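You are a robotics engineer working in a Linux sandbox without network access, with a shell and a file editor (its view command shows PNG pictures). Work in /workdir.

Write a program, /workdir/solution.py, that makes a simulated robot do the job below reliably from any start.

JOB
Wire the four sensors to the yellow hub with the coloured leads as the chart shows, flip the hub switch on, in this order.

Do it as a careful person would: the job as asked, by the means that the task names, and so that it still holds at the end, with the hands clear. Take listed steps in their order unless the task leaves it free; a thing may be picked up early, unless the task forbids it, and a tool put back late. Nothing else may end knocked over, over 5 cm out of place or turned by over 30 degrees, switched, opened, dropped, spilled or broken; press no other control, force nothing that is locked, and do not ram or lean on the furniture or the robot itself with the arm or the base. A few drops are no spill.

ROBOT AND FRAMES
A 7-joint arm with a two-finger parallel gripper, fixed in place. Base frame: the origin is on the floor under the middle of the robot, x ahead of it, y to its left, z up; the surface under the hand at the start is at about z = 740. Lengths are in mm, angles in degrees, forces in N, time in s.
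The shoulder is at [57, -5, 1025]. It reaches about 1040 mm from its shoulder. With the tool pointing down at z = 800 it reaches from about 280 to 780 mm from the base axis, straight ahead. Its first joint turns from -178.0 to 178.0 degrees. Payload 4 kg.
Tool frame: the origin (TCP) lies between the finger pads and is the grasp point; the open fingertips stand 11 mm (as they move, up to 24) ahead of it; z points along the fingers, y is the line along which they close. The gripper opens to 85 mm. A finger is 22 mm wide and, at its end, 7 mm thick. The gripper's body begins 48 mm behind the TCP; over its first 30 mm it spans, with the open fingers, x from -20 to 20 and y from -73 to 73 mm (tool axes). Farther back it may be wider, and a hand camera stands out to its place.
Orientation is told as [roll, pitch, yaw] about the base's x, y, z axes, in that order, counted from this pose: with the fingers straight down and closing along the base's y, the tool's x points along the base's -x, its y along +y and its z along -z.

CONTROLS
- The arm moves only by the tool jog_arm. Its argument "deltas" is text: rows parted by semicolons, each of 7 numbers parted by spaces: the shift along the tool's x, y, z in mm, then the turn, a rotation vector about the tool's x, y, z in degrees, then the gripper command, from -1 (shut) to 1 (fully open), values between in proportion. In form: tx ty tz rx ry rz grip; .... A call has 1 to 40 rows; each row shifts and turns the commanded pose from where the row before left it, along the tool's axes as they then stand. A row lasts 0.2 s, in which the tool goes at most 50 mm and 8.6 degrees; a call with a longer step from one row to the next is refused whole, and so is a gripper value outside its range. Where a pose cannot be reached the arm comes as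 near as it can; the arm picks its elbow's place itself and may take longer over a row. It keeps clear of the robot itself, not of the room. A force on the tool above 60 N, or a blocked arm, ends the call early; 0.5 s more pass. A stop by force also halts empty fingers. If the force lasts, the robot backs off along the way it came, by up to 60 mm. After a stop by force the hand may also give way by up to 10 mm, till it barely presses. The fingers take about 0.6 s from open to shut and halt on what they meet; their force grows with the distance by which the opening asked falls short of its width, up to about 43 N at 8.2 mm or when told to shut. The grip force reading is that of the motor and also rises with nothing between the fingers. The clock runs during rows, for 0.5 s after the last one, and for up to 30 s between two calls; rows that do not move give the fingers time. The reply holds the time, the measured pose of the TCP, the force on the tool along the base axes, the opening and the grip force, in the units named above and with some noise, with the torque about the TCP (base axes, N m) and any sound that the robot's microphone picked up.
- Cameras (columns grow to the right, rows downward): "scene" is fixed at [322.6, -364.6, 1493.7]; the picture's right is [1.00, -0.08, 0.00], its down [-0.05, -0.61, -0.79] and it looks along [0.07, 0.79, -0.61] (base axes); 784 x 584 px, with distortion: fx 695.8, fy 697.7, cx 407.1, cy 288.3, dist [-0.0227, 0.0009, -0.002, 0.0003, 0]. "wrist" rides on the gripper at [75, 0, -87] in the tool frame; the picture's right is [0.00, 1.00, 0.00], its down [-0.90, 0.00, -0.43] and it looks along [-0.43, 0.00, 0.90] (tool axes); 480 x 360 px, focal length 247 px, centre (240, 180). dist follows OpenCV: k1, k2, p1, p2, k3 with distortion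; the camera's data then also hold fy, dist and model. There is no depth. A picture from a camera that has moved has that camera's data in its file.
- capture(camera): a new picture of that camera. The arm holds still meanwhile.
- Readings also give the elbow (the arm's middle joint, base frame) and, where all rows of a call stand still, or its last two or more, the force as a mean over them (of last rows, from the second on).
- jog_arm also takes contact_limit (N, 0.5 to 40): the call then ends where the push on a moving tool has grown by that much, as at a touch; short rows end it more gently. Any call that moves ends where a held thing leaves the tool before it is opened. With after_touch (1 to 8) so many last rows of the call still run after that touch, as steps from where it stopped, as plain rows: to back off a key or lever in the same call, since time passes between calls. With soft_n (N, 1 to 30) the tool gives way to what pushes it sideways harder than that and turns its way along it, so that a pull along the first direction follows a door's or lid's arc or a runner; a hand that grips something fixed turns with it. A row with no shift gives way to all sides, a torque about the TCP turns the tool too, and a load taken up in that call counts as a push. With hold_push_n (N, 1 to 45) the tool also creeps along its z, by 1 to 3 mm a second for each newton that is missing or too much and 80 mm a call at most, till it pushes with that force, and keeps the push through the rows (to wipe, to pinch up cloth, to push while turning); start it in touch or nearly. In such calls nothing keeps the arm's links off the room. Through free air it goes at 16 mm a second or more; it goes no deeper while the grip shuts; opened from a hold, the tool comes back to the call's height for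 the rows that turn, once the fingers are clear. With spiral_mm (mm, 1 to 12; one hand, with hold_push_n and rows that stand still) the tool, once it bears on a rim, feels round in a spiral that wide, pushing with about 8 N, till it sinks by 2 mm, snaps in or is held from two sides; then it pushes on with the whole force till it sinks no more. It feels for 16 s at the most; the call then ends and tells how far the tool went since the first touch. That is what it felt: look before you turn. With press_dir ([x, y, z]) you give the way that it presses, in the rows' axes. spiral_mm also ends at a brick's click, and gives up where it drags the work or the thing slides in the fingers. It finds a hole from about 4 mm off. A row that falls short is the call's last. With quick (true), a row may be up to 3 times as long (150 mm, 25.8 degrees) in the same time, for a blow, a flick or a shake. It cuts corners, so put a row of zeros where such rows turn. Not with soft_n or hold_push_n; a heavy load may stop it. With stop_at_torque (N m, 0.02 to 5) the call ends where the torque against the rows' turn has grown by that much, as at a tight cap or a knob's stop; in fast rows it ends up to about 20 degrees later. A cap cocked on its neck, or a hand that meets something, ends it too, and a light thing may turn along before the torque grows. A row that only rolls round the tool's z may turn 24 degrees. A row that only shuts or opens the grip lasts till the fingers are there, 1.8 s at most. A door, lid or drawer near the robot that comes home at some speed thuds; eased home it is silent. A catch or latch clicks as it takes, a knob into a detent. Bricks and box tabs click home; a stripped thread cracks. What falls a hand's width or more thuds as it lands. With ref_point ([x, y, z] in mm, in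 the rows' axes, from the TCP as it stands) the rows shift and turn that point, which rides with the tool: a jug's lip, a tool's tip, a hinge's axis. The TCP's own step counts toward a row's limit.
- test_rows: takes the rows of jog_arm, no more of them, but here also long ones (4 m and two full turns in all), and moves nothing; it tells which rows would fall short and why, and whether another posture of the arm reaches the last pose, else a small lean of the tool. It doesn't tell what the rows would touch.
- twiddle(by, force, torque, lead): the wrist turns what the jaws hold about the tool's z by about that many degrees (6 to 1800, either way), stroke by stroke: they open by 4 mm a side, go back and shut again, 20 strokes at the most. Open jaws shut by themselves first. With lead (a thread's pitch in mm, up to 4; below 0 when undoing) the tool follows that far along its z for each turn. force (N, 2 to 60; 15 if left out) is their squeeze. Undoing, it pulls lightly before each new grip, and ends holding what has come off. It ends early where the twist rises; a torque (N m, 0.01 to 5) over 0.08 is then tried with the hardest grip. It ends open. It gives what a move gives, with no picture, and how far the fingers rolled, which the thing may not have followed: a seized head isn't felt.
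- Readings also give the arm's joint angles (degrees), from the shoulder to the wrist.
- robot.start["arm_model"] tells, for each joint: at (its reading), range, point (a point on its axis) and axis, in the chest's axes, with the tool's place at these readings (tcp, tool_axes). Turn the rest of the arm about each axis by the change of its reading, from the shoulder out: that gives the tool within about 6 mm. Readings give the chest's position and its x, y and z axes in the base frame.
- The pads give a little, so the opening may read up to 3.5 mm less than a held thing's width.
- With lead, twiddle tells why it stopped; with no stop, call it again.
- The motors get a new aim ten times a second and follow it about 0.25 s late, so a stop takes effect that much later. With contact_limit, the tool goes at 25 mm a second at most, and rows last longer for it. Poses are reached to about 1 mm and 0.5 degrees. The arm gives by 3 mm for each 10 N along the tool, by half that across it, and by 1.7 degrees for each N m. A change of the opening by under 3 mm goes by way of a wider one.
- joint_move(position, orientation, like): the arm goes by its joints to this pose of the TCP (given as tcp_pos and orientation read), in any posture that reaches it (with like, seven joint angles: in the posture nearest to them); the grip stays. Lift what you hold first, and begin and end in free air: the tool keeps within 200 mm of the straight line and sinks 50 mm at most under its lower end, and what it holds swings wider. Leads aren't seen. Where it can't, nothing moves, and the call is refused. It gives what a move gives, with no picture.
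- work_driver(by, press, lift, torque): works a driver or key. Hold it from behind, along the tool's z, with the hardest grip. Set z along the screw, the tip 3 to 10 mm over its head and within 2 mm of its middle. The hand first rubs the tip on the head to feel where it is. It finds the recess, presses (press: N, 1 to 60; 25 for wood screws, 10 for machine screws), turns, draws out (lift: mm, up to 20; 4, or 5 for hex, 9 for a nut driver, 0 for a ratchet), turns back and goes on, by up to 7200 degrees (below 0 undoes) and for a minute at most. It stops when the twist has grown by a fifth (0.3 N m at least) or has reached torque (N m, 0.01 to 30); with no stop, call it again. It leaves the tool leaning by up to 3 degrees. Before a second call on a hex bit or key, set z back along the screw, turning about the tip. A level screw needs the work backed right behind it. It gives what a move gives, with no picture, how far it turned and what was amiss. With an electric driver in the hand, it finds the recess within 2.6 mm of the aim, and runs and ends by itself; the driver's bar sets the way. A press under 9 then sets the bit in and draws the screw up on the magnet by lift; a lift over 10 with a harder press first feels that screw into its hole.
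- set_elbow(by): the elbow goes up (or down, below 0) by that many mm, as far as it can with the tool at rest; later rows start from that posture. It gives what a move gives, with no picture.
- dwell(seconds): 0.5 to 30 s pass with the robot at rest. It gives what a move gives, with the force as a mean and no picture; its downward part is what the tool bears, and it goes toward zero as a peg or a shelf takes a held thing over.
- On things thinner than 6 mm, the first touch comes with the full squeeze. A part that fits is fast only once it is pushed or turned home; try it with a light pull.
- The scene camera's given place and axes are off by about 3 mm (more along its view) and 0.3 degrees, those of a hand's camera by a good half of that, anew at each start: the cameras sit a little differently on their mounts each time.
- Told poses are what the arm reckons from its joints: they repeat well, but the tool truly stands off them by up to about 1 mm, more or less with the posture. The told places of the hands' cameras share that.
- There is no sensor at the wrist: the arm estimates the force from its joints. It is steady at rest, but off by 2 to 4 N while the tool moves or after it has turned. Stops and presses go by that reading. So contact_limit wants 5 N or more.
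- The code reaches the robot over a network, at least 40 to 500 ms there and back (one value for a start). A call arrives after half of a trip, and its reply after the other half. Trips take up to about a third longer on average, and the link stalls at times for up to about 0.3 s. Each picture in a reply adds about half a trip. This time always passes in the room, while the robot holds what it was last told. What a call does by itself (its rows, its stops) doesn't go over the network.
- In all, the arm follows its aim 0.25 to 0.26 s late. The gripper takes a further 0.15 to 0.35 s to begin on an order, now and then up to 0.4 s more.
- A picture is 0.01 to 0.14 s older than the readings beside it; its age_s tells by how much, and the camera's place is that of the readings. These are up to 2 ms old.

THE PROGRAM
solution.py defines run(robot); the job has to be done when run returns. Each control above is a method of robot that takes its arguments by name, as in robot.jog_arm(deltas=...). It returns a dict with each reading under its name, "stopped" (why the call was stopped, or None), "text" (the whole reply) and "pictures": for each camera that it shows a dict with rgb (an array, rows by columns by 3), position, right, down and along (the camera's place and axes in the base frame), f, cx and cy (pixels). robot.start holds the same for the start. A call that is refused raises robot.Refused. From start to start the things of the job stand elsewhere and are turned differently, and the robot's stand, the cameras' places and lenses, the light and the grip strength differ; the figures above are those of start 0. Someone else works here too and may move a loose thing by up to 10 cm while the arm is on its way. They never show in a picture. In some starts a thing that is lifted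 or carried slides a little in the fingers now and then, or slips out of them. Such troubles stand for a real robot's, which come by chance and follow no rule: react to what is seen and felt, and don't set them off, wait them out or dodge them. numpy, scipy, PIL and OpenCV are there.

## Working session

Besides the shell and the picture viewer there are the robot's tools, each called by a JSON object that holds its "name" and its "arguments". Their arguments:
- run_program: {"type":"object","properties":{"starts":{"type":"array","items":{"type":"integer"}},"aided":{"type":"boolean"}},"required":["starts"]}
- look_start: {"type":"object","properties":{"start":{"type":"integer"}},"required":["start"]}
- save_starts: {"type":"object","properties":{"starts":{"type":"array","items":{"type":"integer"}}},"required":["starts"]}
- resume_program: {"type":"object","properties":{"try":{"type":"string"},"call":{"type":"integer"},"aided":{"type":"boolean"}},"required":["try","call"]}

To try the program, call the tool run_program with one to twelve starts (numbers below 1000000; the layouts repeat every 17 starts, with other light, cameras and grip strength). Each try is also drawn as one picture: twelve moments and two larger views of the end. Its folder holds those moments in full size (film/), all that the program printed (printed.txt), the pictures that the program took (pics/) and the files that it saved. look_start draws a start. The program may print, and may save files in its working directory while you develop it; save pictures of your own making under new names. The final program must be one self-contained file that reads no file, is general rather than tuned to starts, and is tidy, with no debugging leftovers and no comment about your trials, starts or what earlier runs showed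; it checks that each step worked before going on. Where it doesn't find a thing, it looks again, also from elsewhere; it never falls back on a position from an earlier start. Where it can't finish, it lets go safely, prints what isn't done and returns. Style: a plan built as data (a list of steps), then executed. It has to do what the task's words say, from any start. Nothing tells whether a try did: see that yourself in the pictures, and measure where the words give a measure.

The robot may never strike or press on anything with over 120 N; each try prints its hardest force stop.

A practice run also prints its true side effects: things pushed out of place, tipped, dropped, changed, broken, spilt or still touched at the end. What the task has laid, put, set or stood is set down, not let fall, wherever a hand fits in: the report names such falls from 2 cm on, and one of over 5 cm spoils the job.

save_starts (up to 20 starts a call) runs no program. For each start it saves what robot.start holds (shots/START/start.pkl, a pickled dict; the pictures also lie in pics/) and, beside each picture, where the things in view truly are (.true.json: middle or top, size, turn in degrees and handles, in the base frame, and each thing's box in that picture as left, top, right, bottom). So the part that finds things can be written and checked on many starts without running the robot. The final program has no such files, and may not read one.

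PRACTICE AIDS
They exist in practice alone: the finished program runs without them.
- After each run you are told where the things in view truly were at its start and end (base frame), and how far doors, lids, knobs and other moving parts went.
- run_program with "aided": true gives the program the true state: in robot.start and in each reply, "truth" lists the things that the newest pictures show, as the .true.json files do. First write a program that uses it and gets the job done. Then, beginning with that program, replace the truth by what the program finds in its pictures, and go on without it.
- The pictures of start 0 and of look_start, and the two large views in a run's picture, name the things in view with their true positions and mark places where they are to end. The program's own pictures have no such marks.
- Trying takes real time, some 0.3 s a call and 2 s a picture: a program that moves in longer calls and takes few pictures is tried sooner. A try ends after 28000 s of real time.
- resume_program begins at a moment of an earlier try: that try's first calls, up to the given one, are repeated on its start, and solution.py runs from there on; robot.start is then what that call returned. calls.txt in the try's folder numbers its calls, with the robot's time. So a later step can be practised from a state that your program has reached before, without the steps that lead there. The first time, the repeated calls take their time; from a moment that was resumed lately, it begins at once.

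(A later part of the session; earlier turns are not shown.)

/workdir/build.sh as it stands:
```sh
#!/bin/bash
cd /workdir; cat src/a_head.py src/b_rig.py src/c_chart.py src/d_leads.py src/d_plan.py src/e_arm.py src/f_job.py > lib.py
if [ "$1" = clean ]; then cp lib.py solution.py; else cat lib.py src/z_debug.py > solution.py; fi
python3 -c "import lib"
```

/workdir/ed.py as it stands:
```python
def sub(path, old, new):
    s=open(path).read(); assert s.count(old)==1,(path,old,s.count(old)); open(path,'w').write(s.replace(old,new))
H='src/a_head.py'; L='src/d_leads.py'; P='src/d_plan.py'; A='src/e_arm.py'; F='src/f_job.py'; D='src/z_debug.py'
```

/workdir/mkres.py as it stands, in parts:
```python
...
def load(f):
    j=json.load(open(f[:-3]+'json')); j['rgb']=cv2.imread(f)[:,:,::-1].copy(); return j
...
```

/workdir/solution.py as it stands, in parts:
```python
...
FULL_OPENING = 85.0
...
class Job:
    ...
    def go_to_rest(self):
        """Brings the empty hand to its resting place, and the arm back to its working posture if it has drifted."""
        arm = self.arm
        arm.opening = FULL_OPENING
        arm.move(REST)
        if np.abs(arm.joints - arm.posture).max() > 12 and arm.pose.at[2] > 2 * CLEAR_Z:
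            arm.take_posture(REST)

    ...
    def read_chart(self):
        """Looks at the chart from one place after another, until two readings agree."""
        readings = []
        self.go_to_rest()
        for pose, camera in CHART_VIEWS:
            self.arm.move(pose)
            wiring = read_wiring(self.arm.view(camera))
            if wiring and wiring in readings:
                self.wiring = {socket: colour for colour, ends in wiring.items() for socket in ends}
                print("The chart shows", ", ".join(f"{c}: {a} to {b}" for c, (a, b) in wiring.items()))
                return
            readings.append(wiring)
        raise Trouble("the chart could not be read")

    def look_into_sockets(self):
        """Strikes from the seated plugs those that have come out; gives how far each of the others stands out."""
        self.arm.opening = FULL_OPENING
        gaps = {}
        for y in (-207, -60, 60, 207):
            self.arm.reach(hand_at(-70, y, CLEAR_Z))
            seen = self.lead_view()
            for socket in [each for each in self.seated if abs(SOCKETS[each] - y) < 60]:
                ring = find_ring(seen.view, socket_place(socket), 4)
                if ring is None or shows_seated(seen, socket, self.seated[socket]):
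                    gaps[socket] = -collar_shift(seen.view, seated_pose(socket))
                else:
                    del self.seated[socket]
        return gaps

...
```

View /workdir/v/a.png

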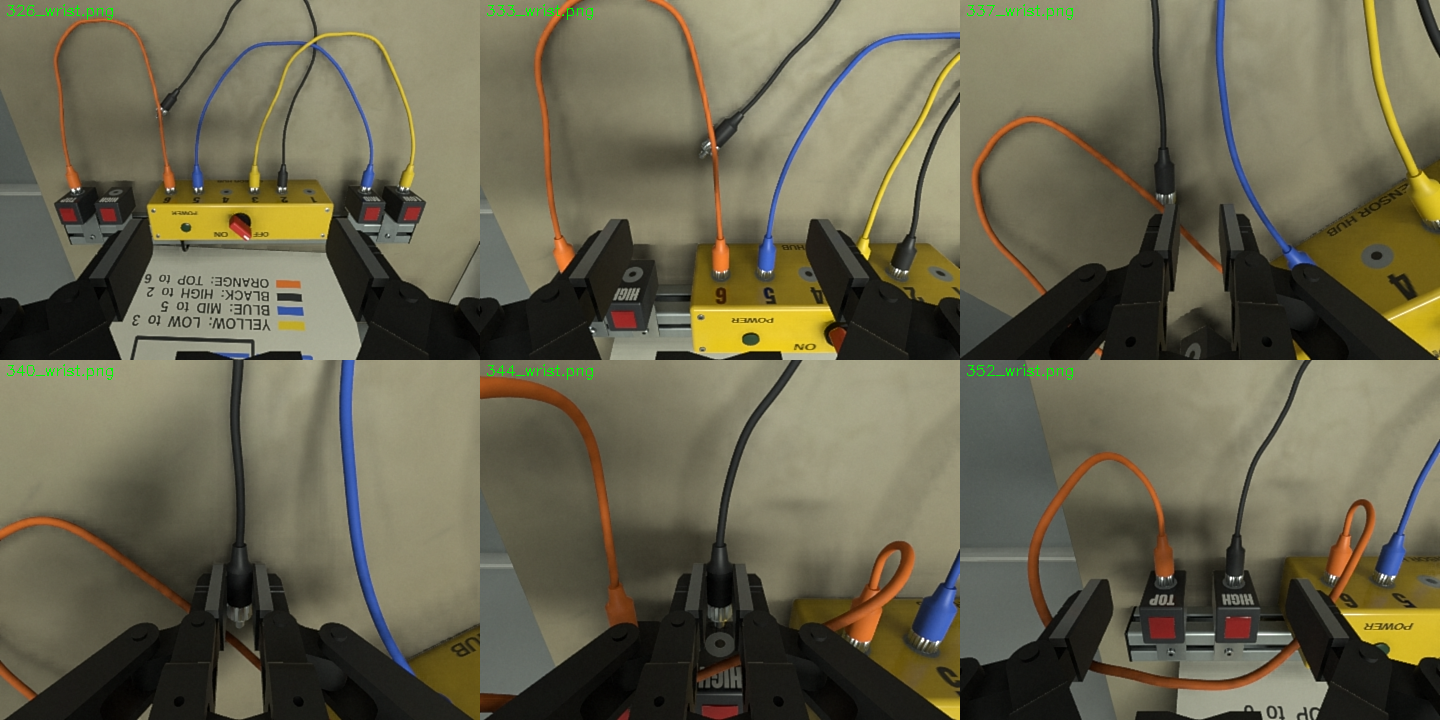

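```bash
cd /workdir; python3 - <<'E'
from ed import *
sub(F,'''        self.arm.opening = FULL_OPENING
        gaps = {}
''','''        self.go_to_rest()
        gaps = {}
''')
E
./build.sh; cat >> solution.py <<'E'
_lis=Job.look_into_sockets
_rg=np.random.default_rng()
Job.look_into_sockets=lambda j:{s:(g if s in j.pressed else max(g,2.3+0.1*_rg.random())) for s,g in _lis(j).items()}
E
grep -n "def _sj" solution.py; python3 -c "import runpy,os; os.chdir('v'); runpy.run_path('../solution.py')"
```

```text
1355:def _sj(r,*a,**k):
```

{"name": "run_program", "arguments": {"starts": [191434,127141,427452,606537,4039], "aided": true}}

```text
start 191434: the program ran to its end; ended at 691 s after 408 calls; force stops 0; side effects: none; picture: runs/046_start191434/film.png
truly, at the start (base frame, mm): yellow lead middle [158.0, 466.0, 743.0]; yellow plug middle [261.0, 546.0, 747.0], turned -64.0 degrees; yellow plug middle [285.0, 497.0, 747.0], turned -64.0 degrees; black lead middle [313.0, 282.0, 743.0]; black plug middle [408.0, 372.0, 747.0], turned -58.0 degrees; black plug middle [436.0, 326.0, 747.0], turned -58.0 degrees; orange lead middle [397.0, 151.0, 743.0]; orange plug middle [450.0, 271.0, 747.0], turned -36.0 degrees; orange plug middle [494.0, 239.0, 747.0], turned -36.0 degrees; blue lead middle [356.0, 344.0, 748.0]; blue plug middle [371.0, 473.0, 747.0], turned -17.0 degrees; blue plug middle [422.0, 457.0, 747.0], turned -17.0 degrees; hub switch middle [489.0, 489.0, 831.0], turned to 0.0 degrees (shut 0.0, open 90.0)
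truly, at the end (base frame, mm): yellow lead middle [284.0, 466.0, 760.0]; yellow plug middle [293.0, 625.0, 785.0], turned -45.0 degrees; yellow plug middle [444.0, 473.0, 785.0], turned -45.0 degrees; black lead middle [422.0, 332.0, 761.0]; black plug middle [416.0, 501.0, 785.0], turned -45.0 degrees; black plug middle [586.0, 331.0, 785.0], turned -45.0 degrees; orange lead middle [491.0, 251.0, 760.0]; orange plug middle [529.0, 388.0, 785.0], turned -45.0 degrees; orange plug middle [625.0, 293.0, 785.0], turned -45.0 degrees; blue lead middle [349.0, 411.0, 767.0]; blue plug middle [331.0, 586.0, 786.0], turned -44.0 degrees; blue plug middle [501.0, 416.0, 785.0], turned -43.0 degrees; hub switch middle [489.0, 489.0, 831.0], turned to 89.9 degrees (shut 0.0, open 90.0); wiring chart middle [656.0, 618.0, 873.0], turned -48.0 degrees
truly, parts that move: hub switch turns from 0 (shut) to 90 (open) degrees: 0 at the start, 0 to 89.9 on the way, 89.9 at the end
The chart shows yellow: LOW to 3, blue: MID to 5, black: HIGH to 2, orange: TOP to 6
check the wiring: the plug in 2 seemed to stand out and was pushed in again
check the wiring: the plug in HIGH seemed to stand out and was pushed in again
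check the wiring: the plug in LOW seemed to stand out and was pushed in again
check the wiring: the plug in 6 seemed to stand out and was pushed in again
Done: the sensors are wired as the chart shows and the hub is switched on.

start 127141: the program ran to its end; ended at 728 s after 376 calls; force stops 0; side effects: none; picture: runs/046_start127141/film.png
truly, at the start (base frame, mm): yellow lead middle [215.0, 366.0, 744.0]; yellow plug middle [304.0, 464.0, 747.0], turned -54.0 degrees; yellow plug middle [331.0, 422.0, 747.0], turned -49.0 degrees; black lead middle [381.0, 247.0, 743.0]; black plug middle [490.0, 318.0, 747.0], turned -69.0 degrees; black plug middle [510.0, 267.0, 747.0], turned -69.0 degrees; orange lead middle [549.0, 162.0, 743.0]; orange plug middle [649.0, 247.0, 747.0], turned -62.0 degrees; orange plug middle [674.0, 199.0, 747.0], turned -62.0 degrees; blue lead middle [274.0, 410.0, 743.0]; blue plug middle [397.0, 452.0, 747.0], turned -82.0 degrees; blue plug middle [405.0, 398.0, 747.0], turned -82.0 degrees; hub switch middle [560.0, 419.0, 831.0], turned to 0.0 degrees (shut 0.0, open 90.0)
truly, at the end (base frame, mm): yellow lead middle [354.0, 395.0, 762.0]; yellow plug middle [363.0, 554.0, 785.0], turned -45.0 degrees; yellow plug middle [515.0, 402.0, 785.0], turned -45.0 degrees; black lead middle [506.0, 291.0, 787.0]; black plug middle [487.0, 430.0, 786.0], turned -45.0 degrees; black plug middle [657.0, 261.0, 785.0], turned -45.0 degrees; orange lead middle [559.0, 183.0, 759.0]; orange plug middle [600.0, 317.0, 785.0], turned -45.0 degrees; orange plug middle [696.0, 222.0, 785.0], turned -45.0 degrees; blue lead middle [411.0, 344.0, 763.0]; blue plug middle [402.0, 515.0, 785.0], turned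 -45.0 degrees; blue plug middle [572.0, 346.0, 785.0], turned -45.0 degrees; hub switch middle [560.0, 419.0, 831.0], turned to 89.9 degrees (shut 0.0, open 90.0); wiring chart middle [744.0, 528.0, 873.0], turned -50.0 degrees
truly, parts that move: hub switch turns from 0 (shut) to 90 (open) degrees: 0 at the start, 0 to 89.9 on the way, 89.9 at the end
The chart shows yellow: LOW to 3, blue: MID to 5, black: HIGH to 2, orange: TOP to 6
seat plug 7 of 8: the fingers met something beside the yellow plug
check the wiring: the plug in 6 seemed to stand out and was pushed in again
check the wiring: the plug in MID seemed to stand out and was pushed in again
check the wiring: the plug in 2 seemed to stand out and was pushed in again
check the wiring: the plug in HIGH seemed to stand out and was pushed in again
Done: the sensors are wired as the chart shows and the hub is switched on.

start 427452: the program ran to its end; ended at 690 s after 385 calls; force stops 0; side effects: none; picture: runs/046_start427452/film.png
truly, at the start (base frame, mm): yellow lead middle [192.0, 512.0, 743.0]; yellow plug middle [234.0, 629.0, 747.0], turned -40.0 degrees; yellow plug middle [295.0, 605.0, 747.0], turned -35.0 degrees; black lead middle [365.0, 224.0, 743.0]; black plug middle [393.0, 352.0, 747.0], turned -24.0 degrees; black plug middle [441.0, 329.0, 747.0], turned -30.0 degrees; orange lead middle [394.0, 253.0, 745.0]; orange plug middle [513.0, 307.0, 747.0], turned -79.0 degrees; orange plug middle [525.0, 254.0, 747.0], turned -76.0 degrees; blue lead middle [206.0, 483.0, 745.0]; blue plug middle [329.0, 530.0, 747.0], turned -79.0 degrees; blue plug middle [336.0, 477.0, 747.0], turned -78.0 degrees; hub switch middle [489.0, 489.0, 831.0], turned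 to 0.0 degrees (shut 0.0, open 90.0)
truly, at the end (base frame, mm): yellow lead middle [283.0, 466.0, 762.0]; yellow plug middle [293.0, 625.0, 785.0], turned -45.0 degrees; yellow plug middle [445.0, 473.0, 785.0], turned -45.0 degrees; black lead middle [419.0, 336.0, 762.0]; black plug middle [416.0, 501.0, 785.0], turned -44.0 degrees; black plug middle [586.0, 331.0, 785.0], turned -45.0 degrees; orange lead middle [486.0, 256.0, 759.0]; orange plug middle [529.0, 388.0, 785.0], turned -45.0 degrees; orange plug middle [625.0, 292.0, 785.0], turned -45.0 degrees; blue lead middle [336.0, 418.0, 762.0]; blue plug middle [332.0, 586.0, 785.0], turned -45.0 degrees; blue plug middle [501.0, 416.0, 785.0], turned -45.0 degrees; hub switch middle [489.0, 489.0, 831.0], turned to 90.0 degrees (shut 0.0, open 90.0); wiring chart middle [638.0, 625.0, 873.0], turned -48.0 degrees
truly, parts that move: hub switch turns from 0 (shut) to 90 (open) degrees: 0 at the start, 0 to 90 on the way, 90 at the end
The chart shows yellow: LOW to 3, blue: MID to 5, black: HIGH to 2, orange: TOP to 6
check the wiring: the plug in LOW seemed to stand out and was pushed in again
check the wiring: the plug in TOP seemed to stand out and was pushed in again
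check the wiring: the plug in 6 seemed to stand out and was pushed in again
check the wiring: the plug in 5 seemed to stand out and was pushed in again
Done: the sensors are wired as the chart shows and the hub is switched on.

start 606537: the program ran to its end; ended at 607 s after 384 calls; force stops 0; side effects: none; picture: runs/046_start606537/film.png
truly, at the start (base frame, mm): yellow lead middle [243.0, 539.0, 743.0]; yellow plug middle [332.0, 636.0, 747.0], turned -54.0 degrees; yellow plug middle [363.0, 592.0, 747.0], turned -54.0 degrees; black lead middle [432.0, 269.0, 743.0]; black plug middle [491.0, 386.0, 747.0], turned -39.0 degrees; black plug middle [533.0, 352.0, 747.0], turned -39.0 degrees; orange lead middle [622.0, 207.0, 743.0]; orange plug middle [643.0, 336.0, 747.0], turned -21.0 degrees; orange plug middle [694.0, 317.0, 747.0], turned -21.0 degrees; blue lead middle [350.0, 374.0, 743.0]; blue plug middle [409.0, 491.0, 747.0], turned -39.0 degrees; blue plug middle [451.0, 457.0, 747.0], turned -39.0 degrees; hub switch middle [525.0, 525.0, 831.0], turned to 0.0 degrees (shut 0.0, open 90.0)
truly, at the end (base frame, mm): yellow lead middle [319.0, 501.0, 761.0]; yellow plug middle [328.0, 660.0, 785.0], turned -45.0 degrees; yellow plug middle [480.0, 508.0, 785.0], turned -45.0 degrees; black lead middle [453.0, 372.0, 763.0]; black plug middle [452.0, 536.0, 785.0], turned -45.0 degrees; black plug middle [621.0, 367.0, 785.0], turned -45.0 degrees; orange lead middle [523.0, 289.0, 761.0]; orange plug middle [565.0, 423.0, 785.0], turned -45.0 degrees; orange plug middle [660.0, 328.0, 785.0], turned -45.0 degrees; blue lead middle [371.0, 454.0, 760.0]; blue plug middle [367.0, 621.0, 785.0], turned -45.0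 degrees; blue plug middle [536.0, 452.0, 785.0], turned -45.0 degrees; hub switch middle [525.0, 525.0, 831.0], turned to 90.0 degrees (shut 0.0, open 90.0); wiring chart middle [673.0, 656.0, 873.0], turned -45.0 degrees
truly, parts that move: hub switch turns from 0 (shut) to 90 (open) degrees: 0 at the start, 0 to 90 on the way, 90 at the end
The chart shows yellow: LOW to 3, blue: MID to 5, black: HIGH to 2, orange: TOP to 6
check the wiring: the plug in 5 seemed to stand out and was pushed in again
check the wiring: the plug in 6 seemed to stand out and was pushed in again
check the wiring: the plug in MID seemed to stand out and was pushed in again
check the wiring: the plug in TOP seemed to stand out and was pushed in again
Done: the sensors are wired as the chart shows and the hub is switched on.

start 4039: the program ran to its end; ended at 624 s after 361 calls; force stops 0; side effects: none; picture: runs/046_start4039/film.png
truly, at the start (base frame, mm): yellow lead middle [350.0, 170.0, 744.0]; yellow plug middle [481.0, 208.0, 747.0], turned -82.0 degrees; yellow plug middle [472.0, 161.0, 747.0], turned -85.0 degrees; black lead middle [363.0, -109.0, 743.0]; black plug middle [482.0, -55.0, 747.0], turned -77.0 degrees; black plug middle [494.0, -107.0, 747.0], turned -77.0 degrees; orange lead middle [371.0, -224.0, 743.0]; orange plug middle [498.0, -193.0, 747.0], turned -88.0 degrees; orange plug middle [500.0, -247.0, 747.0], turned -88.0 degrees; blue lead middle [391.0, 79.0, 743.0]; blue plug middle [517.0, 42.0, 747.0], turned -117.0 degrees; blue plug middle [491.0, -6.0, 747.0], turned -119.0 degrees; hub switch middle [592.0, 0.0, 831.0], turned to 0.0 degrees (shut 0.0, open 90.0)
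truly, at the end (base frame, mm): yellow lead middle [430.0, 131.0, 762.0]; yellow plug middle [549.0, 235.0, 785.0], turned -90.0 degrees; yellow plug middle [549.0, 20.0, 785.0], turned -90.0 degrees; black lead middle [433.0, -55.0, 760.0]; black plug middle [549.0, 60.0, 785.0], turned -89.0 degrees; black plug middle [549.0, -179.0, 785.0], turned -92.0 degrees; orange lead middle [424.0, -164.0, 761.0]; orange plug middle [549.0, -100.0, 785.0], turned -90.0 degrees; orange plug middle [549.0, -235.0, 785.0], turned -90.0 degrees; blue lead middle [433.0, 60.0, 762.0]; blue plug middle [549.0, 180.0, 785.0], turned -90.0 degrees; blue plug middle [549.0, -60.0, 785.0], turned -90.0 degrees; hub switch middle [592.0, 0.0, 831.0], turned to 89.8 degrees (shut 0.0, open 90.0); wiring chart middle [792.0, 16.0, 873.0], turned -87.0 degrees
truly, parts that move: hub switch turns from 0 (shut) to 90 (open) degrees: 0 at the start, 0 to 89.8 on the way, 89.8 at the end
The chart shows yellow: LOW to 3, blue: MID to 5, black: HIGH to 2, orange: TOP to 6
check the wiring: the plug in 6 seemed to stand out and was pushed in again
check the wiring: the plug in MID seemed to stand out and was pushed in again
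check the wiring: the plug in 3 seemed to stand out and was pushed in again
check the wiring: the plug in 5 seemed to stand out and was pushed in again
Done: the sensors are wired as the chart shows and the hub is switched on.
```

```bash
cd /workdir; ./build.sh clean; rm -rf src_v9; cp -r src src_v9; cp solution.py solution_v9_clean.py; md5sum solution.py; awk 'length>120' solution.py; grep -n -i -E "truth|open\(|pickle|debug|start [0-9]|imwrite|\.save|_log" solution.py; diff solution_v8_clean.py solution.py; python3 -c "
import random
random.seed(91)
out=[]
for L in [14,1,11,16,15,4,13,7,0,10,3,12]:
    while True:
        s=random.randrange(5000,1000000)
        if s%17==L: out.append(s);break
print(out)"
```

```text
5fba44ec8e14d47caa56425f8e421d18  solution.py
472c472
< def collar_shift(view, pose):
---
> def collar_shift(view, pose, at_most=30.0):
474c474
<     places = np.arange(-30.0, 40.0, 0.5)
---
>     places = np.arange(-30.0, COLLAR_AT + at_most + 3.0, 0.5)
1037c1037
<         self.arm.opening = FULL_OPENING
---
>         self.go_to_rest()
1045c1045
<                     gaps[socket] = -collar_shift(seen.view, seated_pose(socket))
---
>                     gaps[socket] = -collar_shift(seen.view, seated_pose(socket), at_most=3.0)
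1232,1235c1232,1236
<         for socket, gap in gaps.items():
<             if gap > 3.2 and self.pressed.count(socket) < 2 and len(self.pressed) < MAX_PRESSINGS:
<                 self.press_home(socket, gap)
<                 raise Trouble(f"the plug in {socket} stood out by {gap:.0f} mm and was pushed in again")
---
>         for socket in sorted(gaps, key=gaps.get, reverse=True):
>             times = self.pressed.count(socket)
>             if gaps[socket] > 2.2 + times and times < 2 and len(self.pressed) < MAX_PRESSINGS:
>                 self.press_home(socket, gaps[socket])
>                 raise Trouble(f"the plug in {socket} seemed to stand out and was pushed in again")
[100127, 808606, 589316, 827457, 399090, 859745, 197587, 165842, 470798, 948253, 439453, 53902]
```

{"name": "run_program", "arguments": {"starts": [100127,808606,589316,827457,399090,859745,197587,165842,470798,948253,439453,53902]}}

```text
start 100127: the program ran to its end; ended at 470 s after 294 calls; force stops 0; side effects: none; picture: runs/047_start100127/film.png
truly, at the start (base frame, mm): yellow lead middle [158.0, 466.0, 743.0]; yellow plug middle [261.0, 546.0, 747.0], turned -64.0 degrees; yellow plug middle [285.0, 497.0, 747.0], turned -64.0 degrees; black lead middle [313.0, 282.0, 743.0]; black plug middle [407.0, 372.0, 747.0], turned -58.0 degrees; black plug middle [436.0, 326.0, 747.0], turned -58.0 degrees; orange lead middle [397.0, 151.0, 743.0]; orange plug middle [450.0, 271.0, 747.0], turned -36.0 degrees; orange plug middle [494.0, 239.0, 747.0], turned -36.0 degrees; blue lead middle [356.0, 344.0, 748.0]; blue plug middle [371.0, 473.0, 747.0], turned -17.0 degrees; blue plug middle [422.0, 457.0, 747.0], turned -17.0 degrees; hub switch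 middle [489.0, 489.0, 831.0], turned to 0.0 degrees (shut 0.0, open 90.0)
truly, at the end (base frame, mm): yellow lead middle [283.0, 467.0, 761.0]; yellow plug middle [293.0, 625.0, 785.0], turned -45.0 degrees; yellow plug middle [444.0, 473.0, 785.0], turned -45.0 degrees; black lead middle [419.0, 336.0, 763.0]; black plug middle [416.0, 501.0, 785.0], turned -45.0 degrees; black plug middle [586.0, 331.0, 785.0], turned -45.0 degrees; orange lead middle [492.0, 250.0, 761.0]; orange plug middle [529.0, 388.0, 785.0], turned -45.0 degrees; orange plug middle [625.0, 292.0, 785.0], turned -45.0 degrees; blue lead middle [336.0, 418.0, 765.0]; blue plug middle [331.0, 586.0, 785.0], turned -45.0 degrees; blue plug middle [501.0, 416.0, 785.0], turned -46.0 degrees; hub switch middle [489.0, 489.0, 831.0], turned to 90.0 degrees (shut 0.0, open 90.0); wiring chart middle [656.0, 618.0, 873.0], turned -48.0 degrees
truly, parts that move: hub switch turns from 0 (shut) to 90 (open) degrees: 0 at the start, 0 to 90 on the way, 90 at the end
The chart shows yellow: LOW to 3, blue: MID to 5, black: HIGH to 2, orange: TOP to 6
Done: the sensors are wired as the chart shows and the hub is switched on.

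start 808606: the program ran to its end; ended at 557 s after 352 calls; force stops 0; side effects: none; picture: runs/047_start808606/film.png
truly, at the start (base frame, mm): yellow lead middle [131.0, 556.0, 743.0]; yellow plug middle [238.0, 632.0, 747.0], turned -66.0 degrees; yellow plug middle [260.0, 582.0, 747.0], turned -66.0 degrees; black lead middle [302.0, 220.0, 743.0]; black plug middle [353.0, 324.0, 747.0], turned -45.0 degrees; black plug middle [424.0, 302.0, 747.0], turned -50.0 degrees; orange lead middle [493.0, 93.0, 743.0]; orange plug middle [510.0, 222.0, 747.0], turned -19.0 degrees; orange plug middle [561.0, 205.0, 747.0], turned -19.0 degrees; blue lead middle [266.0, 351.0, 743.0]; blue plug middle [328.0, 460.0, 747.0], turned -38.0 degrees; blue plug middle [372.0, 434.0, 747.0], turned -44.0 degrees; hub switch middle [454.0, 454.0, 831.0], turned to 0.0 degrees (shut 0.0, open 90.0)
truly, at the end (base frame, mm): yellow lead middle [250.0, 430.0, 761.0]; yellow plug middle [257.0, 589.0, 785.0], turned -45.0 degrees; yellow plug middle [409.0, 437.0, 785.0], turned -45.0 degrees; black lead middle [384.0, 300.0, 760.0]; black plug middle [381.0, 465.0, 785.0], turned -44.0 degrees; black plug middle [550.0, 296.0, 785.0], turned -46.0 degrees; orange lead middle [451.0, 219.0, 762.0]; orange plug middle [494.0, 353.0, 785.0], turned -45.0 degrees; orange plug middle [590.0, 257.0, 785.0], turned -45.0 degrees; blue lead middle [303.0, 381.0, 761.0]; blue plug middle [296.0, 551.0, 785.0], turned -45.0 degrees; blue plug middle [466.0, 381.0, 785.0], turned -45.0 degrees; hub switch middle [454.0, 454.0, 831.0], turned to 90.0 degrees (shut 0.0, open 90.0); wiring chart middle [578.0, 622.0, 873.0], turned -48.0 degrees
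truly, parts that move: hub switch turns from 0 (shut) to 90 (open) degrees: 0 at the start, 0 to 90 on the way, 90 at the end
The chart shows yellow: LOW to 3, blue: MID to 5, black: HIGH to 2, orange: TOP to 6
Done: the sensors are wired as the chart shows and the hub is switched on.

start 589316: the program ran to its end; ended at 525 s after 314 calls; force stops 0; side effects: none; picture: runs/047_start589316/film.png
truly, at the start (base frame, mm): yellow lead middle [243.0, 539.0, 743.0]; yellow plug middle [332.0, 636.0, 747.0], turned -54.0 degrees; yellow plug middle [363.0, 592.0, 747.0], turned -54.0 degrees; black lead middle [432.0, 269.0, 743.0]; black plug middle [491.0, 386.0, 747.0], turned -39.0 degrees; black plug middle [533.0, 352.0, 747.0], turned -39.0 degrees; orange lead middle [622.0, 207.0, 743.0]; orange plug middle [643.0, 336.0, 747.0], turned -21.0 degrees; orange plug middle [694.0, 317.0, 747.0], turned -21.0 degrees; blue lead middle [350.0, 374.0, 743.0]; blue plug middle [409.0, 491.0, 747.0], turned -39.0 degrees; blue plug middle [451.0, 457.0, 747.0], turned -39.0 degrees; hub switch middle [525.0, 525.0, 831.0], turned to 0.0 degrees (shut 0.0, open 90.0)
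truly, at the end (base frame, mm): yellow lead middle [319.0, 501.0, 762.0]; yellow plug middle [328.0, 660.0, 785.0], turned -45.0 degrees; yellow plug middle [480.0, 508.0, 785.0], turned -45.0 degrees; black lead middle [461.0, 366.0, 761.0]; black plug middle [452.0, 536.0, 786.0], turned -43.0 degrees; black plug middle [621.0, 367.0, 785.0], turned -45.0 degrees; orange lead middle [522.0, 290.0, 761.0]; orange plug middle [565.0, 423.0, 785.0], turned -45.0 degrees; orange plug middle [660.0, 328.0, 785.0], turned -45.0 degrees; blue lead middle [372.0, 454.0, 760.0]; blue plug middle [367.0, 621.0, 785.0], turned -45.0 degrees; blue plug middle [536.0, 452.0, 785.0], turned -46.0 degrees; hub switch middle [525.0, 525.0, 831.0], turned to 90.0 degrees (shut 0.0, open 90.0); wiring chart middle [673.0, 656.0, 873.0], turned -45.0 degrees
truly, parts that move: hub switch turns from 0 (shut) to 90 (open) degrees: 0 at the start, 0 to 90 on the way, 90 at the end
The chart shows yellow: LOW to 3, blue: MID to 5, black: HIGH to 2, orange: TOP to 6
Done: the sensors are wired as the chart shows and the hub is switched on.

start 827457: the program ran to its end; ended at 582 s after 336 calls; force stops 0; side effects: none; picture: runs/047_start827457/film.png
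truly, at the start (base frame, mm): yellow lead middle [196.0, 366.0, 744.0]; yellow plug middle [227.0, 493.0, 747.0], turned -25.0 degrees; yellow plug middle [276.0, 470.0, 747.0], turned -26.0 degrees; black lead middle [356.0, 322.0, 743.0]; black plug middle [469.0, 387.0, 747.0], turned -72.0 degrees; black plug middle [486.0, 336.0, 747.0], turned -72.0 degrees; orange lead middle [504.0, 180.0, 743.0]; orange plug middle [565.0, 296.0, 747.0], turned -40.0 degrees; orange plug middle [607.0, 261.0, 747.0], turned -40.0 degrees; blue lead middle [251.0, 391.0, 743.0]; blue plug middle [351.0, 476.0, 747.0], turned -62.0 degrees; blue plug middle [376.0, 428.0, 747.0], turned -62.0 degrees; hub switch middle [489.0, 489.0, 831.0], turned to 0.0 degrees (shut 0.0, open 90.0)
truly, at the end (base frame, mm): yellow lead middle [285.0, 464.0, 763.0]; yellow plug middle [293.0, 625.0, 785.0], turned -45.0 degrees; yellow plug middle [444.0, 473.0, 785.0], turned -46.0 degrees; black lead middle [407.0, 355.0, 761.0]; black plug middle [416.0, 501.0, 785.0], turned -45.0 degrees; black plug middle [586.0, 332.0, 785.0], turned -46.0 degrees; orange lead middle [491.0, 250.0, 761.0]; orange plug middle [529.0, 388.0, 785.0], turned -45.0 degrees; orange plug middle [625.0, 293.0, 785.0], turned -45.0 degrees; blue lead middle [352.0, 410.0, 761.0]; blue plug middle [331.0, 586.0, 786.0], turned -46.0 degrees; blue plug middle [501.0, 416.0, 785.0], turned -45.0 degrees; hub switch middle [489.0, 489.0, 831.0], turned to 89.9 degrees (shut 0.0, open 90.0); wiring chart middle [659.0, 617.0, 873.0], turned -47.0 degrees
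truly, parts that move: hub switch turns from 0 (shut) to 90 (open) degrees: 0 at the start, 0 to 89.9 on the way, 89.9 at the end
The chart shows yellow: LOW to 3, blue: MID to 5, black: HIGH to 2, orange: TOP to 6
Done: the sensors are wired as the chart shows and the hub is switched on.

start 399090: the program ran to its end; ended at 491 s after 313 calls; force stops 0; side effects: none; picture: runs/047_start399090/film.png
truly, at the start (base frame, mm): yellow lead middle [215.0, 366.0, 744.0]; yellow plug middle [304.0, 464.0, 747.0], turned -54.0 degrees; yellow plug middle [331.0, 422.0, 747.0], turned -49.0 degrees; black lead middle [381.0, 247.0, 743.0]; black plug middle [490.0, 318.0, 747.0], turned -69.0 degrees; black plug middle [510.0, 267.0, 747.0], turned -69.0 degrees; orange lead middle [549.0, 162.0, 743.0]; orange plug middle [649.0, 247.0, 747.0], turned -62.0 degrees; orange plug middle [674.0, 199.0, 747.0], turned -62.0 degrees; blue lead middle [274.0, 410.0, 743.0]; blue plug middle [397.0, 452.0, 747.0], turned -82.0 degrees; blue plug middle [405.0, 398.0, 747.0], turned -82.0 degrees; hub switch middle [560.0, 419.0, 831.0], turned to 0.0 degrees (shut 0.0, open 90.0)
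truly, at the end (base frame, mm): yellow lead middle [354.0, 396.0, 762.0]; yellow plug middle [363.0, 554.0, 785.0], turned -45.0 degrees; yellow plug middle [515.0, 402.0, 785.0], turned -45.0 degrees; black lead middle [490.0, 264.0, 762.0]; black plug middle [487.0, 430.0, 785.0], turned -45.0 degrees; black plug middle [657.0, 261.0, 785.0], turned -45.0 degrees; orange lead middle [554.0, 188.0, 761.0]; orange plug middle [600.0, 317.0, 785.0], turned -45.0 degrees; orange plug middle [696.0, 222.0, 785.0], turned -45.0 degrees; blue lead middle [406.0, 348.0, 761.0]; blue plug middle [402.0, 515.0, 785.0], turned -45.0 degrees; blue plug middle [572.0, 346.0, 785.0], turned -46.0 degrees; hub switch middle [560.0, 419.0, 831.0], turned to 90.0 degrees (shut 0.0, open 90.0); wiring chart middle [744.0, 528.0, 873.0], turned -50.0 degrees
truly, parts that move: hub switch turns from 0 (shut) to 90 (open) degrees: 0 at the start, 0 to 90 on the way, 90 at the end
The chart shows yellow: LOW to 3, blue: MID to 5, black: HIGH to 2, orange: TOP to 6
Done: the sensors are wired as the chart shows and the hub is switched on.

start 859745: the program ran to its end; ended at 627 s after 351 calls; force stops 0; side effects: none; picture: runs/047_start859745/film.png
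truly, at the start (base frame, mm): yellow lead middle [192.0, 512.0, 743.0]; yellow plug middle [234.0, 629.0, 747.0], turned -40.0 degrees; yellow plug middle [295.0, 605.0, 747.0], turned -35.0 degrees; black lead middle [365.0, 224.0, 743.0]; black plug middle [393.0, 352.0, 747.0], turned -24.0 degrees; black plug middle [441.0, 329.0, 747.0], turned -30.0 degrees; orange lead middle [394.0, 253.0, 745.0]; orange plug middle [513.0, 307.0, 747.0], turned -79.0 degrees; orange plug middle [525.0, 254.0, 747.0], turned -76.0 degrees; blue lead middle [206.0, 483.0, 745.0]; blue plug middle [329.0, 530.0, 747.0], turned -79.0 degrees; blue plug middle [336.0, 477.0, 747.0], turned -78.0 degrees; hub switch middle [489.0, 489.0, 831.0], turned to 0.0 degrees (shut 0.0, open 90.0)
truly, at the end (base frame, mm): yellow lead middle [286.0, 464.0, 761.0]; yellow plug middle [292.0, 625.0, 785.0], turned -45.0 degrees; yellow plug middle [444.0, 473.0, 785.0], turned -45.0 degrees; black lead middle [418.0, 337.0, 762.0]; black plug middle [416.0, 501.0, 785.0], turned -44.0 degrees; black plug middle [586.0, 331.0, 786.0], turned -45.0 degrees; orange lead middle [485.0, 257.0, 759.0]; orange plug middle [529.0, 388.0, 785.0], turned -45.0 degrees; orange plug middle [625.0, 293.0, 785.0], turned -45.0 degrees; blue lead middle [353.0, 442.0, 775.0]; blue plug middle [331.0, 586.0, 785.0], turned 135.0 degrees; blue plug middle [501.0, 416.0, 786.0], turned 135.0 degrees; hub switch middle [489.0, 489.0, 831.0], turned to 90.0 degrees (shut 0.0, open 90.0); wiring chart middle [638.0, 625.0, 873.0], turned -48.0 degrees
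truly, parts that move: hub switch turns from 0 (shut) to 90 (open) degrees: 0 at the start, 0 to 90 on the way, 90 at the end
The chart shows yellow: LOW to 3, blue: MID to 5, black: HIGH to 2, orange: TOP to 6
seat plug 3 of 8: the fingers closed to 0.8 mm, not on the black plug alone
Done: the sensors are wired as the chart shows and the hub is switched on.

start 197587: the program ran to its end; ended at 535 s after 314 calls; force stops 0; side effects: none; picture: runs/047_start197587/film.png
truly, at the start (base frame, mm): yellow lead middle [209.0, 326.0, 743.0]; yellow plug middle [239.0, 454.0, 747.0], turned -25.0 degrees; yellow plug middle [288.0, 431.0, 747.0], turned -25.0 degrees; black lead middle [415.0, 126.0, 744.0]; black plug middle [422.0, 257.0, 747.0], turned -15.0 degrees; black plug middle [474.0, 243.0, 747.0], turned -15.0 degrees; orange lead middle [516.0, 25.0, 743.0]; orange plug middle [551.0, 151.0, 747.0], turned -27.0 degrees; orange plug middle [599.0, 127.0, 747.0], turned -27.0 degrees; blue lead middle [386.0, 218.0, 743.0]; blue plug middle [419.0, 345.0, 747.0], turned -26.0 degrees; blue plug middle [467.0, 321.0, 747.0], turned -26.0 degrees; hub switch middle [525.0, 383.0, 831.0], turned to 0.0 degrees (shut 0.0, open 90.0)
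truly, at the end (base frame, mm): yellow lead middle [321.0, 358.0, 762.0]; yellow plug middle [328.0, 519.0, 785.0], turned -45.0 degrees; yellow plug middle [480.0, 367.0, 785.0], turned -45.0 degrees; black lead middle [455.0, 227.0, 765.0]; black plug middle [452.0, 395.0, 786.0], turned -45.0 degrees; black plug middle [621.0, 225.0, 785.0], turned -45.0 degrees; orange lead middle [526.0, 144.0, 761.0]; orange plug middle [565.0, 282.0, 785.0], turned -45.0 degrees; orange plug middle [660.0, 186.0, 785.0], turned -45.0 degrees; blue lead middle [370.0, 314.0, 760.0]; blue plug middle [367.0, 479.0, 785.0], turned -43.0 degrees; blue plug middle [536.0, 310.0, 785.0], turned -45.0 degrees; hub switch middle [525.0, 383.0, 831.0], turned to 90.0 degrees (shut 0.0, open 90.0); wiring chart middle [706.0, 491.0, 873.0], turned -47.0 degrees
truly, parts that move: hub switch turns from 0 (shut) to 90 (open) degrees: 0 at the start, 0 to 90 on the way, 90 at the end
The chart shows yellow: LOW to 3, blue: MID to 5, black: HIGH to 2, orange: TOP to 6
Done: the sensors are wired as the chart shows and the hub is switched on.

start 165842: the program ran to its end; ended at 545 s after 356 calls; force stops 0; side effects: none; picture: runs/047_start165842/film.png
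truly, at the start (base frame, mm): yellow lead middle [232.0, 426.0, 743.0]; yellow plug middle [292.0, 543.0, 747.0], turned -39.0 degrees; yellow plug middle [334.0, 509.0, 747.0], turned -39.0 degrees; black lead middle [392.0, 243.0, 744.0]; black plug middle [476.0, 336.0, 747.0], turned -50.0 degrees; black plug middle [514.0, 300.0, 747.0], turned -54.0 degrees; orange lead middle [370.0, 104.0, 743.0]; orange plug middle [473.0, 181.0, 747.0], turned -61.0 degrees; orange plug middle [498.0, 137.0, 747.0], turned -67.0 degrees; blue lead middle [273.0, 233.0, 743.0]; blue plug middle [316.0, 356.0, 747.0], turned -31.0 degrees; blue plug middle [362.0, 328.0, 747.0], turned -32.0 degrees; hub switch middle [489.0, 419.0, 831.0], turned to 0.0 degrees (shut 0.0, open 90.0)
truly, at the end (base frame, mm): yellow lead middle [285.0, 394.0, 762.0]; yellow plug middle [293.0, 554.0, 785.0], turned -45.0 degrees; yellow plug middle [444.0, 402.0, 785.0], turned -45.0 degrees; black lead middle [417.0, 267.0, 762.0]; black plug middle [416.0, 430.0, 785.0], turned -45.0 degrees; black plug middle [586.0, 261.0, 786.0], turned -45.0 degrees; orange lead middle [490.0, 181.0, 762.0]; orange plug middle [529.0, 317.0, 785.0], turned -45.0 degrees; orange plug middle [625.0, 222.0, 785.0], turned -45.0 degrees; blue lead middle [335.0, 348.0, 760.0]; blue plug middle [331.0, 515.0, 785.0], turned -45.0 degrees; blue plug middle [501.0, 346.0, 785.0], turned -46.0 degrees; hub switch middle [489.0, 419.0, 831.0], turned to 89.9 degrees (shut 0.0, open 90.0); wiring chart middle [604.0, 607.0, 873.0], turned -46.0 degrees
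truly, parts that move: hub switch turns from 0 (shut) to 90 (open) degrees: 0 at the start, 0 to 89.9 on the way, 89.9 at the end
The chart shows yellow: LOW to 3, blue: MID to 5, black: HIGH to 2, orange: TOP to 6
Done: the sensors are wired as the chart shows and the hub is switched on.

start 470798: the program ran to its end; ended at 556 s after 354 calls; force stops 0; side effects: none; picture: runs/047_start470798/film.png
truly, at the start (base frame, mm): yellow lead middle [115.0, 454.0, 743.0]; yellow plug middle [204.0, 549.0, 747.0], turned -55.0 degrees; yellow plug middle [236.0, 505.0, 747.0], turned -55.0 degrees; black lead middle [332.0, 182.0, 743.0]; black plug middle [364.0, 308.0, 747.0], turned -25.0 degrees; black plug middle [413.0, 285.0, 747.0], turned -25.0 degrees; orange lead middle [436.0, 142.0, 743.0]; orange plug middle [494.0, 260.0, 747.0], turned -39.0 degrees; orange plug middle [536.0, 226.0, 747.0], turned -39.0 degrees; blue lead middle [287.0, 331.0, 743.0]; blue plug middle [344.0, 448.0, 747.0], turned -38.0 degrees; blue plug middle [386.0, 415.0, 747.0], turned -38.0 degrees; hub switch middle [454.0, 454.0, 831.0], turned to 0.0 degrees (shut 0.0, open 90.0)
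truly, at the end (base frame, mm): yellow lead middle [249.0, 429.0, 762.0]; yellow plug middle [257.0, 589.0, 785.0], turned -45.0 degrees; yellow plug middle [409.0, 438.0, 785.0], turned -45.0 degrees; black lead middle [385.0, 298.0, 763.0]; black plug middle [381.0, 466.0, 785.0], turned -45.0 degrees; black plug middle [551.0, 296.0, 785.0], turned -45.0 degrees; orange lead middle [447.0, 224.0, 761.0]; orange plug middle [494.0, 353.0, 785.0], turned -45.0 degrees; orange plug middle [590.0, 257.0, 785.0], turned -45.0 degrees; blue lead middle [299.0, 385.0, 761.0]; blue plug middle [296.0, 551.0, 785.0], turned -45.0 degrees; blue plug middle [466.0, 381.0, 785.0], turned -45.0 degrees; hub switch middle [454.0, 454.0, 831.0], turned to 89.9 degrees (shut 0.0, open 90.0); wiring chart middle [654.0, 542.0, 873.0], turned -47.0 degrees
truly, parts that move: hub switch turns from 0 (shut) to 90 (open) degrees: 0 at the start, 0 to 90 on the way, 89.9 at the end
The chart shows yellow: LOW to 3, blue: MID to 5, black: HIGH to 2, orange: TOP to 6
Done: the sensors are wired as the chart shows and the hub is switched on.

start 948253: the program ran to its end; ended at 551 s after 306 calls; force stops 0; side effects: none; picture: runs/047_start948253/film.png
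truly, at the start (base frame, mm): yellow lead middle [350.0, 170.0, 744.0]; yellow plug middle [481.0, 208.0, 747.0], turned -82.0 degrees; yellow plug middle [472.0, 161.0, 747.0], turned -85.0 degrees; black lead middle [363.0, -109.0, 743.0]; black plug middle [482.0, -55.0, 747.0], turned -77.0 degrees; black plug middle [493.0, -108.0, 747.0], turned -77.0 degrees; orange lead middle [371.0, -224.0, 743.0]; orange plug middle [498.0, -193.0, 747.0], turned -88.0 degrees; orange plug middle [500.0, -247.0, 747.0], turned -88.0 degrees; blue lead middle [391.0, 79.0, 743.0]; blue plug middle [517.0, 41.0, 747.0], turned -117.0 degrees; blue plug middle [491.0, -6.0, 747.0], turned -119.0 degrees; hub switch middle [592.0, 0.0, 831.0], turned to 0.0 degrees (shut 0.0, open 90.0)
truly, at the end (base frame, mm): yellow lead middle [431.0, 120.0, 762.0]; yellow plug middle [549.0, 235.0, 785.0], turned -90.0 degrees; yellow plug middle [549.0, 20.0, 785.0], turned -90.0 degrees; black lead middle [433.0, -56.0, 760.0]; black plug middle [549.0, 60.0, 785.0], turned -90.0 degrees; black plug middle [549.0, -179.0, 785.0], turned -92.0 degrees; orange lead middle [424.0, -170.0, 762.0]; orange plug middle [549.0, -100.0, 786.0], turned -90.0 degrees; orange plug middle [549.0, -235.0, 785.0], turned -90.0 degrees; blue lead middle [433.0, 64.0, 763.0]; blue plug middle [549.0, 180.0, 785.0], turned -91.0 degrees; blue plug middle [549.0, -60.0, 785.0], turned -91.0 degrees; hub switch middle [592.0, 0.0, 831.0], turned to 90.0 degrees (shut 0.0, open 90.0); wiring chart middle [792.0, 16.0, 873.0], turned -87.0 degrees
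truly, parts that move: hub switch turns from 0 (shut) to 90 (open) degrees: 0 at the start, 0 to 90 on the way, 90 at the end
find the hub: the arm cannot take its working posture
find the hub: the arm cannot take its working posture
The chart shows yellow: LOW to 3, blue: MID to 5, black: HIGH to 2, orange: TOP to 6
Done: the sensors are wired as the chart shows and the hub is switched on.

start 439453: the program ran to its end; ended at 527 s after 309 calls; force stops 0; side effects: none; picture: runs/047_start439453/film.png
truly, at the start (base frame, mm): yellow lead middle [130.0, 324.0, 743.0]; yellow plug middle [227.0, 412.0, 747.0], turned -59.0 degrees; yellow plug middle [253.0, 366.0, 747.0], turned -63.0 degrees; black lead middle [319.0, 295.0, 743.0]; black plug middle [438.0, 345.0, 747.0], turned -80.0 degrees; black plug middle [452.0, 291.0, 747.0], turned -80.0 degrees; orange lead middle [451.0, 71.0, 743.0]; orange plug middle [526.0, 178.0, 747.0], turned -47.0 degrees; orange plug middle [563.0, 139.0, 747.0], turned -47.0 degrees; blue lead middle [244.0, 351.0, 744.0]; blue plug middle [339.0, 475.0, 747.0], turned -46.0 degrees; blue plug middle [339.0, 393.0, 747.0], turned -41.0 degrees; hub switch middle [489.0, 419.0, 831.0], turned to 0.0 degrees (shut 0.0, open 90.0)
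truly, at the end (base frame, mm): yellow lead middle [290.0, 390.0, 761.0]; yellow plug middle [293.0, 554.0, 785.0], turned -45.0 degrees; yellow plug middle [444.0, 402.0, 785.0], turned -45.0 degrees; black lead middle [419.0, 265.0, 762.0]; black plug middle [416.0, 430.0, 785.0], turned -45.0 degrees; black plug middle [586.0, 261.0, 785.0], turned -45.0 degrees; orange lead middle [491.0, 179.0, 761.0]; orange plug middle [529.0, 317.0, 785.0], turned -45.0 degrees; orange plug middle [625.0, 222.0, 785.0], turned -45.0 degrees; blue lead middle [334.0, 349.0, 764.0]; blue plug middle [331.0, 515.0, 785.0], turned -45.0 degrees; blue plug middle [501.0, 345.0, 785.0], turned -45.0 degrees; hub switch middle [489.0, 419.0, 831.0], turned to 89.7 degrees (shut 0.0, open 90.0); wiring chart middle [604.0, 591.0, 873.0], turned -47.0 degrees
truly, parts that move: hub switch turns from 0 (shut) to 90 (open) degrees: 0 at the start, 0 to 89.7 on the way, 89.7 at the end
The chart shows yellow: LOW to 3, blue: MID to 5, black: HIGH to 2, orange: TOP to 6
check the wiring: the plug in LOW seemed to stand out and was pushed in again
Done: the sensors are wired as the chart shows and the hub is switched on.

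start 53902: the program ran to its end; ended at 468 s after 280 calls; force stops 0; side effects: none; picture: runs/047_start53902/film.png
truly, at the start (base frame, mm): yellow lead middle [101.0, 446.0, 743.0]; yellow plug middle [223.0, 493.0, 747.0], turned -81.0 degrees; yellow plug middle [232.0, 439.0, 747.0], turned -81.0 degrees; black lead middle [355.0, 269.0, 743.0]; black plug middle [424.0, 380.0, 747.0], turned -44.0 degrees; black plug middle [463.0, 342.0, 747.0], turned -44.0 degrees; orange lead middle [384.0, 164.0, 743.0]; orange plug middle [473.0, 259.0, 747.0], turned -55.0 degrees; orange plug middle [504.0, 215.0, 747.0], turned -55.0 degrees; blue lead middle [292.0, 364.0, 743.0]; blue plug middle [340.0, 486.0, 747.0], turned -33.0 degrees; blue plug middle [385.0, 456.0, 747.0], turned -33.0 degrees; hub switch middle [489.0, 489.0, 831.0], turned to 0.0 degrees (shut 0.0, open 90.0)
truly, at the end (base frame, mm): yellow lead middle [283.0, 466.0, 762.0]; yellow plug middle [293.0, 625.0, 785.0], turned -45.0 degrees; yellow plug middle [445.0, 473.0, 785.0], turned -45.0 degrees; black lead middle [409.0, 351.0, 762.0]; black plug middle [416.0, 501.0, 785.0], turned -45.0 degrees; black plug middle [586.0, 331.0, 785.0], turned -45.0 degrees; orange lead middle [483.0, 259.0, 761.0]; orange plug middle [529.0, 388.0, 785.0], turned -45.0 degrees; orange plug middle [625.0, 292.0, 785.0], turned -45.0 degrees; blue lead middle [356.0, 407.0, 763.0]; blue plug middle [331.0, 586.0, 785.0], turned -45.0 degrees; blue plug middle [501.0, 416.0, 785.0], turned -45.0 degrees; hub switch middle [489.0, 489.0, 831.0], turned to 90.0 degrees (shut 0.0, open 90.0); wiring chart middle [667.0, 582.0, 873.0], turned -46.0 degrees
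truly, parts that move: hub switch turns from 0 (shut) to 90 (open) degrees: 0 at the start, 0 to 90 on the way, 90 at the end
The chart shows yellow: LOW to 3, blue: MID to 5, black: HIGH to 2, orange: TOP to 6
Done: the sensors are wired as the chart shows and the hub is switched on.
```

```bash
cd /workdir; head -n 28 runs/047_start948253/calls.txt | tr '\n' ';'; ls runs/047_start948253/pics | head -n 14 | tr '\n' ' '; python3 - <<'E'
import glob,json
for f in sorted(glob.glob('runs/047_start948253/pics/*wrist.json'))[:3]:
    j=json.load(open(f)); print(f[-16:],j.get('position'),j.get('along'))
from PIL import Image
Image.open('runs/047_start948253/film.png').crop((0,0,1280,400)).save('v/a.png')
E
for d in runs/04[347]* runs/039*; do echo -n "$(grep -c joint_move $d/calls.txt) "; done
```

```text
1 0.2 s capture;2 2.2 s capture;3 4.2 s capture;4 18.9 s joint_move;5 20.6 s jog_arm;6 20.9 s capture;7 23.1 s jog_arm;8 24.1 s jog_arm;9 24.4 s capture;10 26.6 s jog_arm;11 27.0 s capture;12 29.0 s jog_arm;13 29.4 s capture;14 31.6 s jog_arm;15 32.0 s capture;16 34.2 s jog_arm;17 34.5 s capture;18 36.7 s jog_arm;19 37.1 s capture;20 39.4 s jog_arm;21 39.7 s capture;22 41.8 s jog_arm;23 42.1 s capture;24 45.2 s jog_arm;25 46.2 s jog_arm;26 46.6 s capture;27 48.6 s jog_arm;28 49.6 s jog_arm;000_scene.json 000_scene.png 000_wrist.json 000_wrist.png 001_scene.json 001_scene.png 006_scene.json 006_scene.png 011_scene.json 011_scene.png 018_wrist.json 018_wrist.png 022_wrist.json 022_wrist.png s/000_wrist.json [291.3, -84.3, 1272.4] [0.4308, 0.0011, -0.9024]
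s/018_wrist.json [336.0, 12.3, 1127.2] [0.4292, -0.0072, -0.9031]
s/022_wrist.json [354.7, 1.0, 987.5] [0.7696, 0.004, -0.6385]
1 1 2 2 2 1 1 1 1 2 2 1 1 3 1 1 1 1 1 1 1 1 2 1 2 1 1 1 2 1 1 1 1 1 1 3 1 1 1 1 1 2 1 1 1 1 1 1 
```

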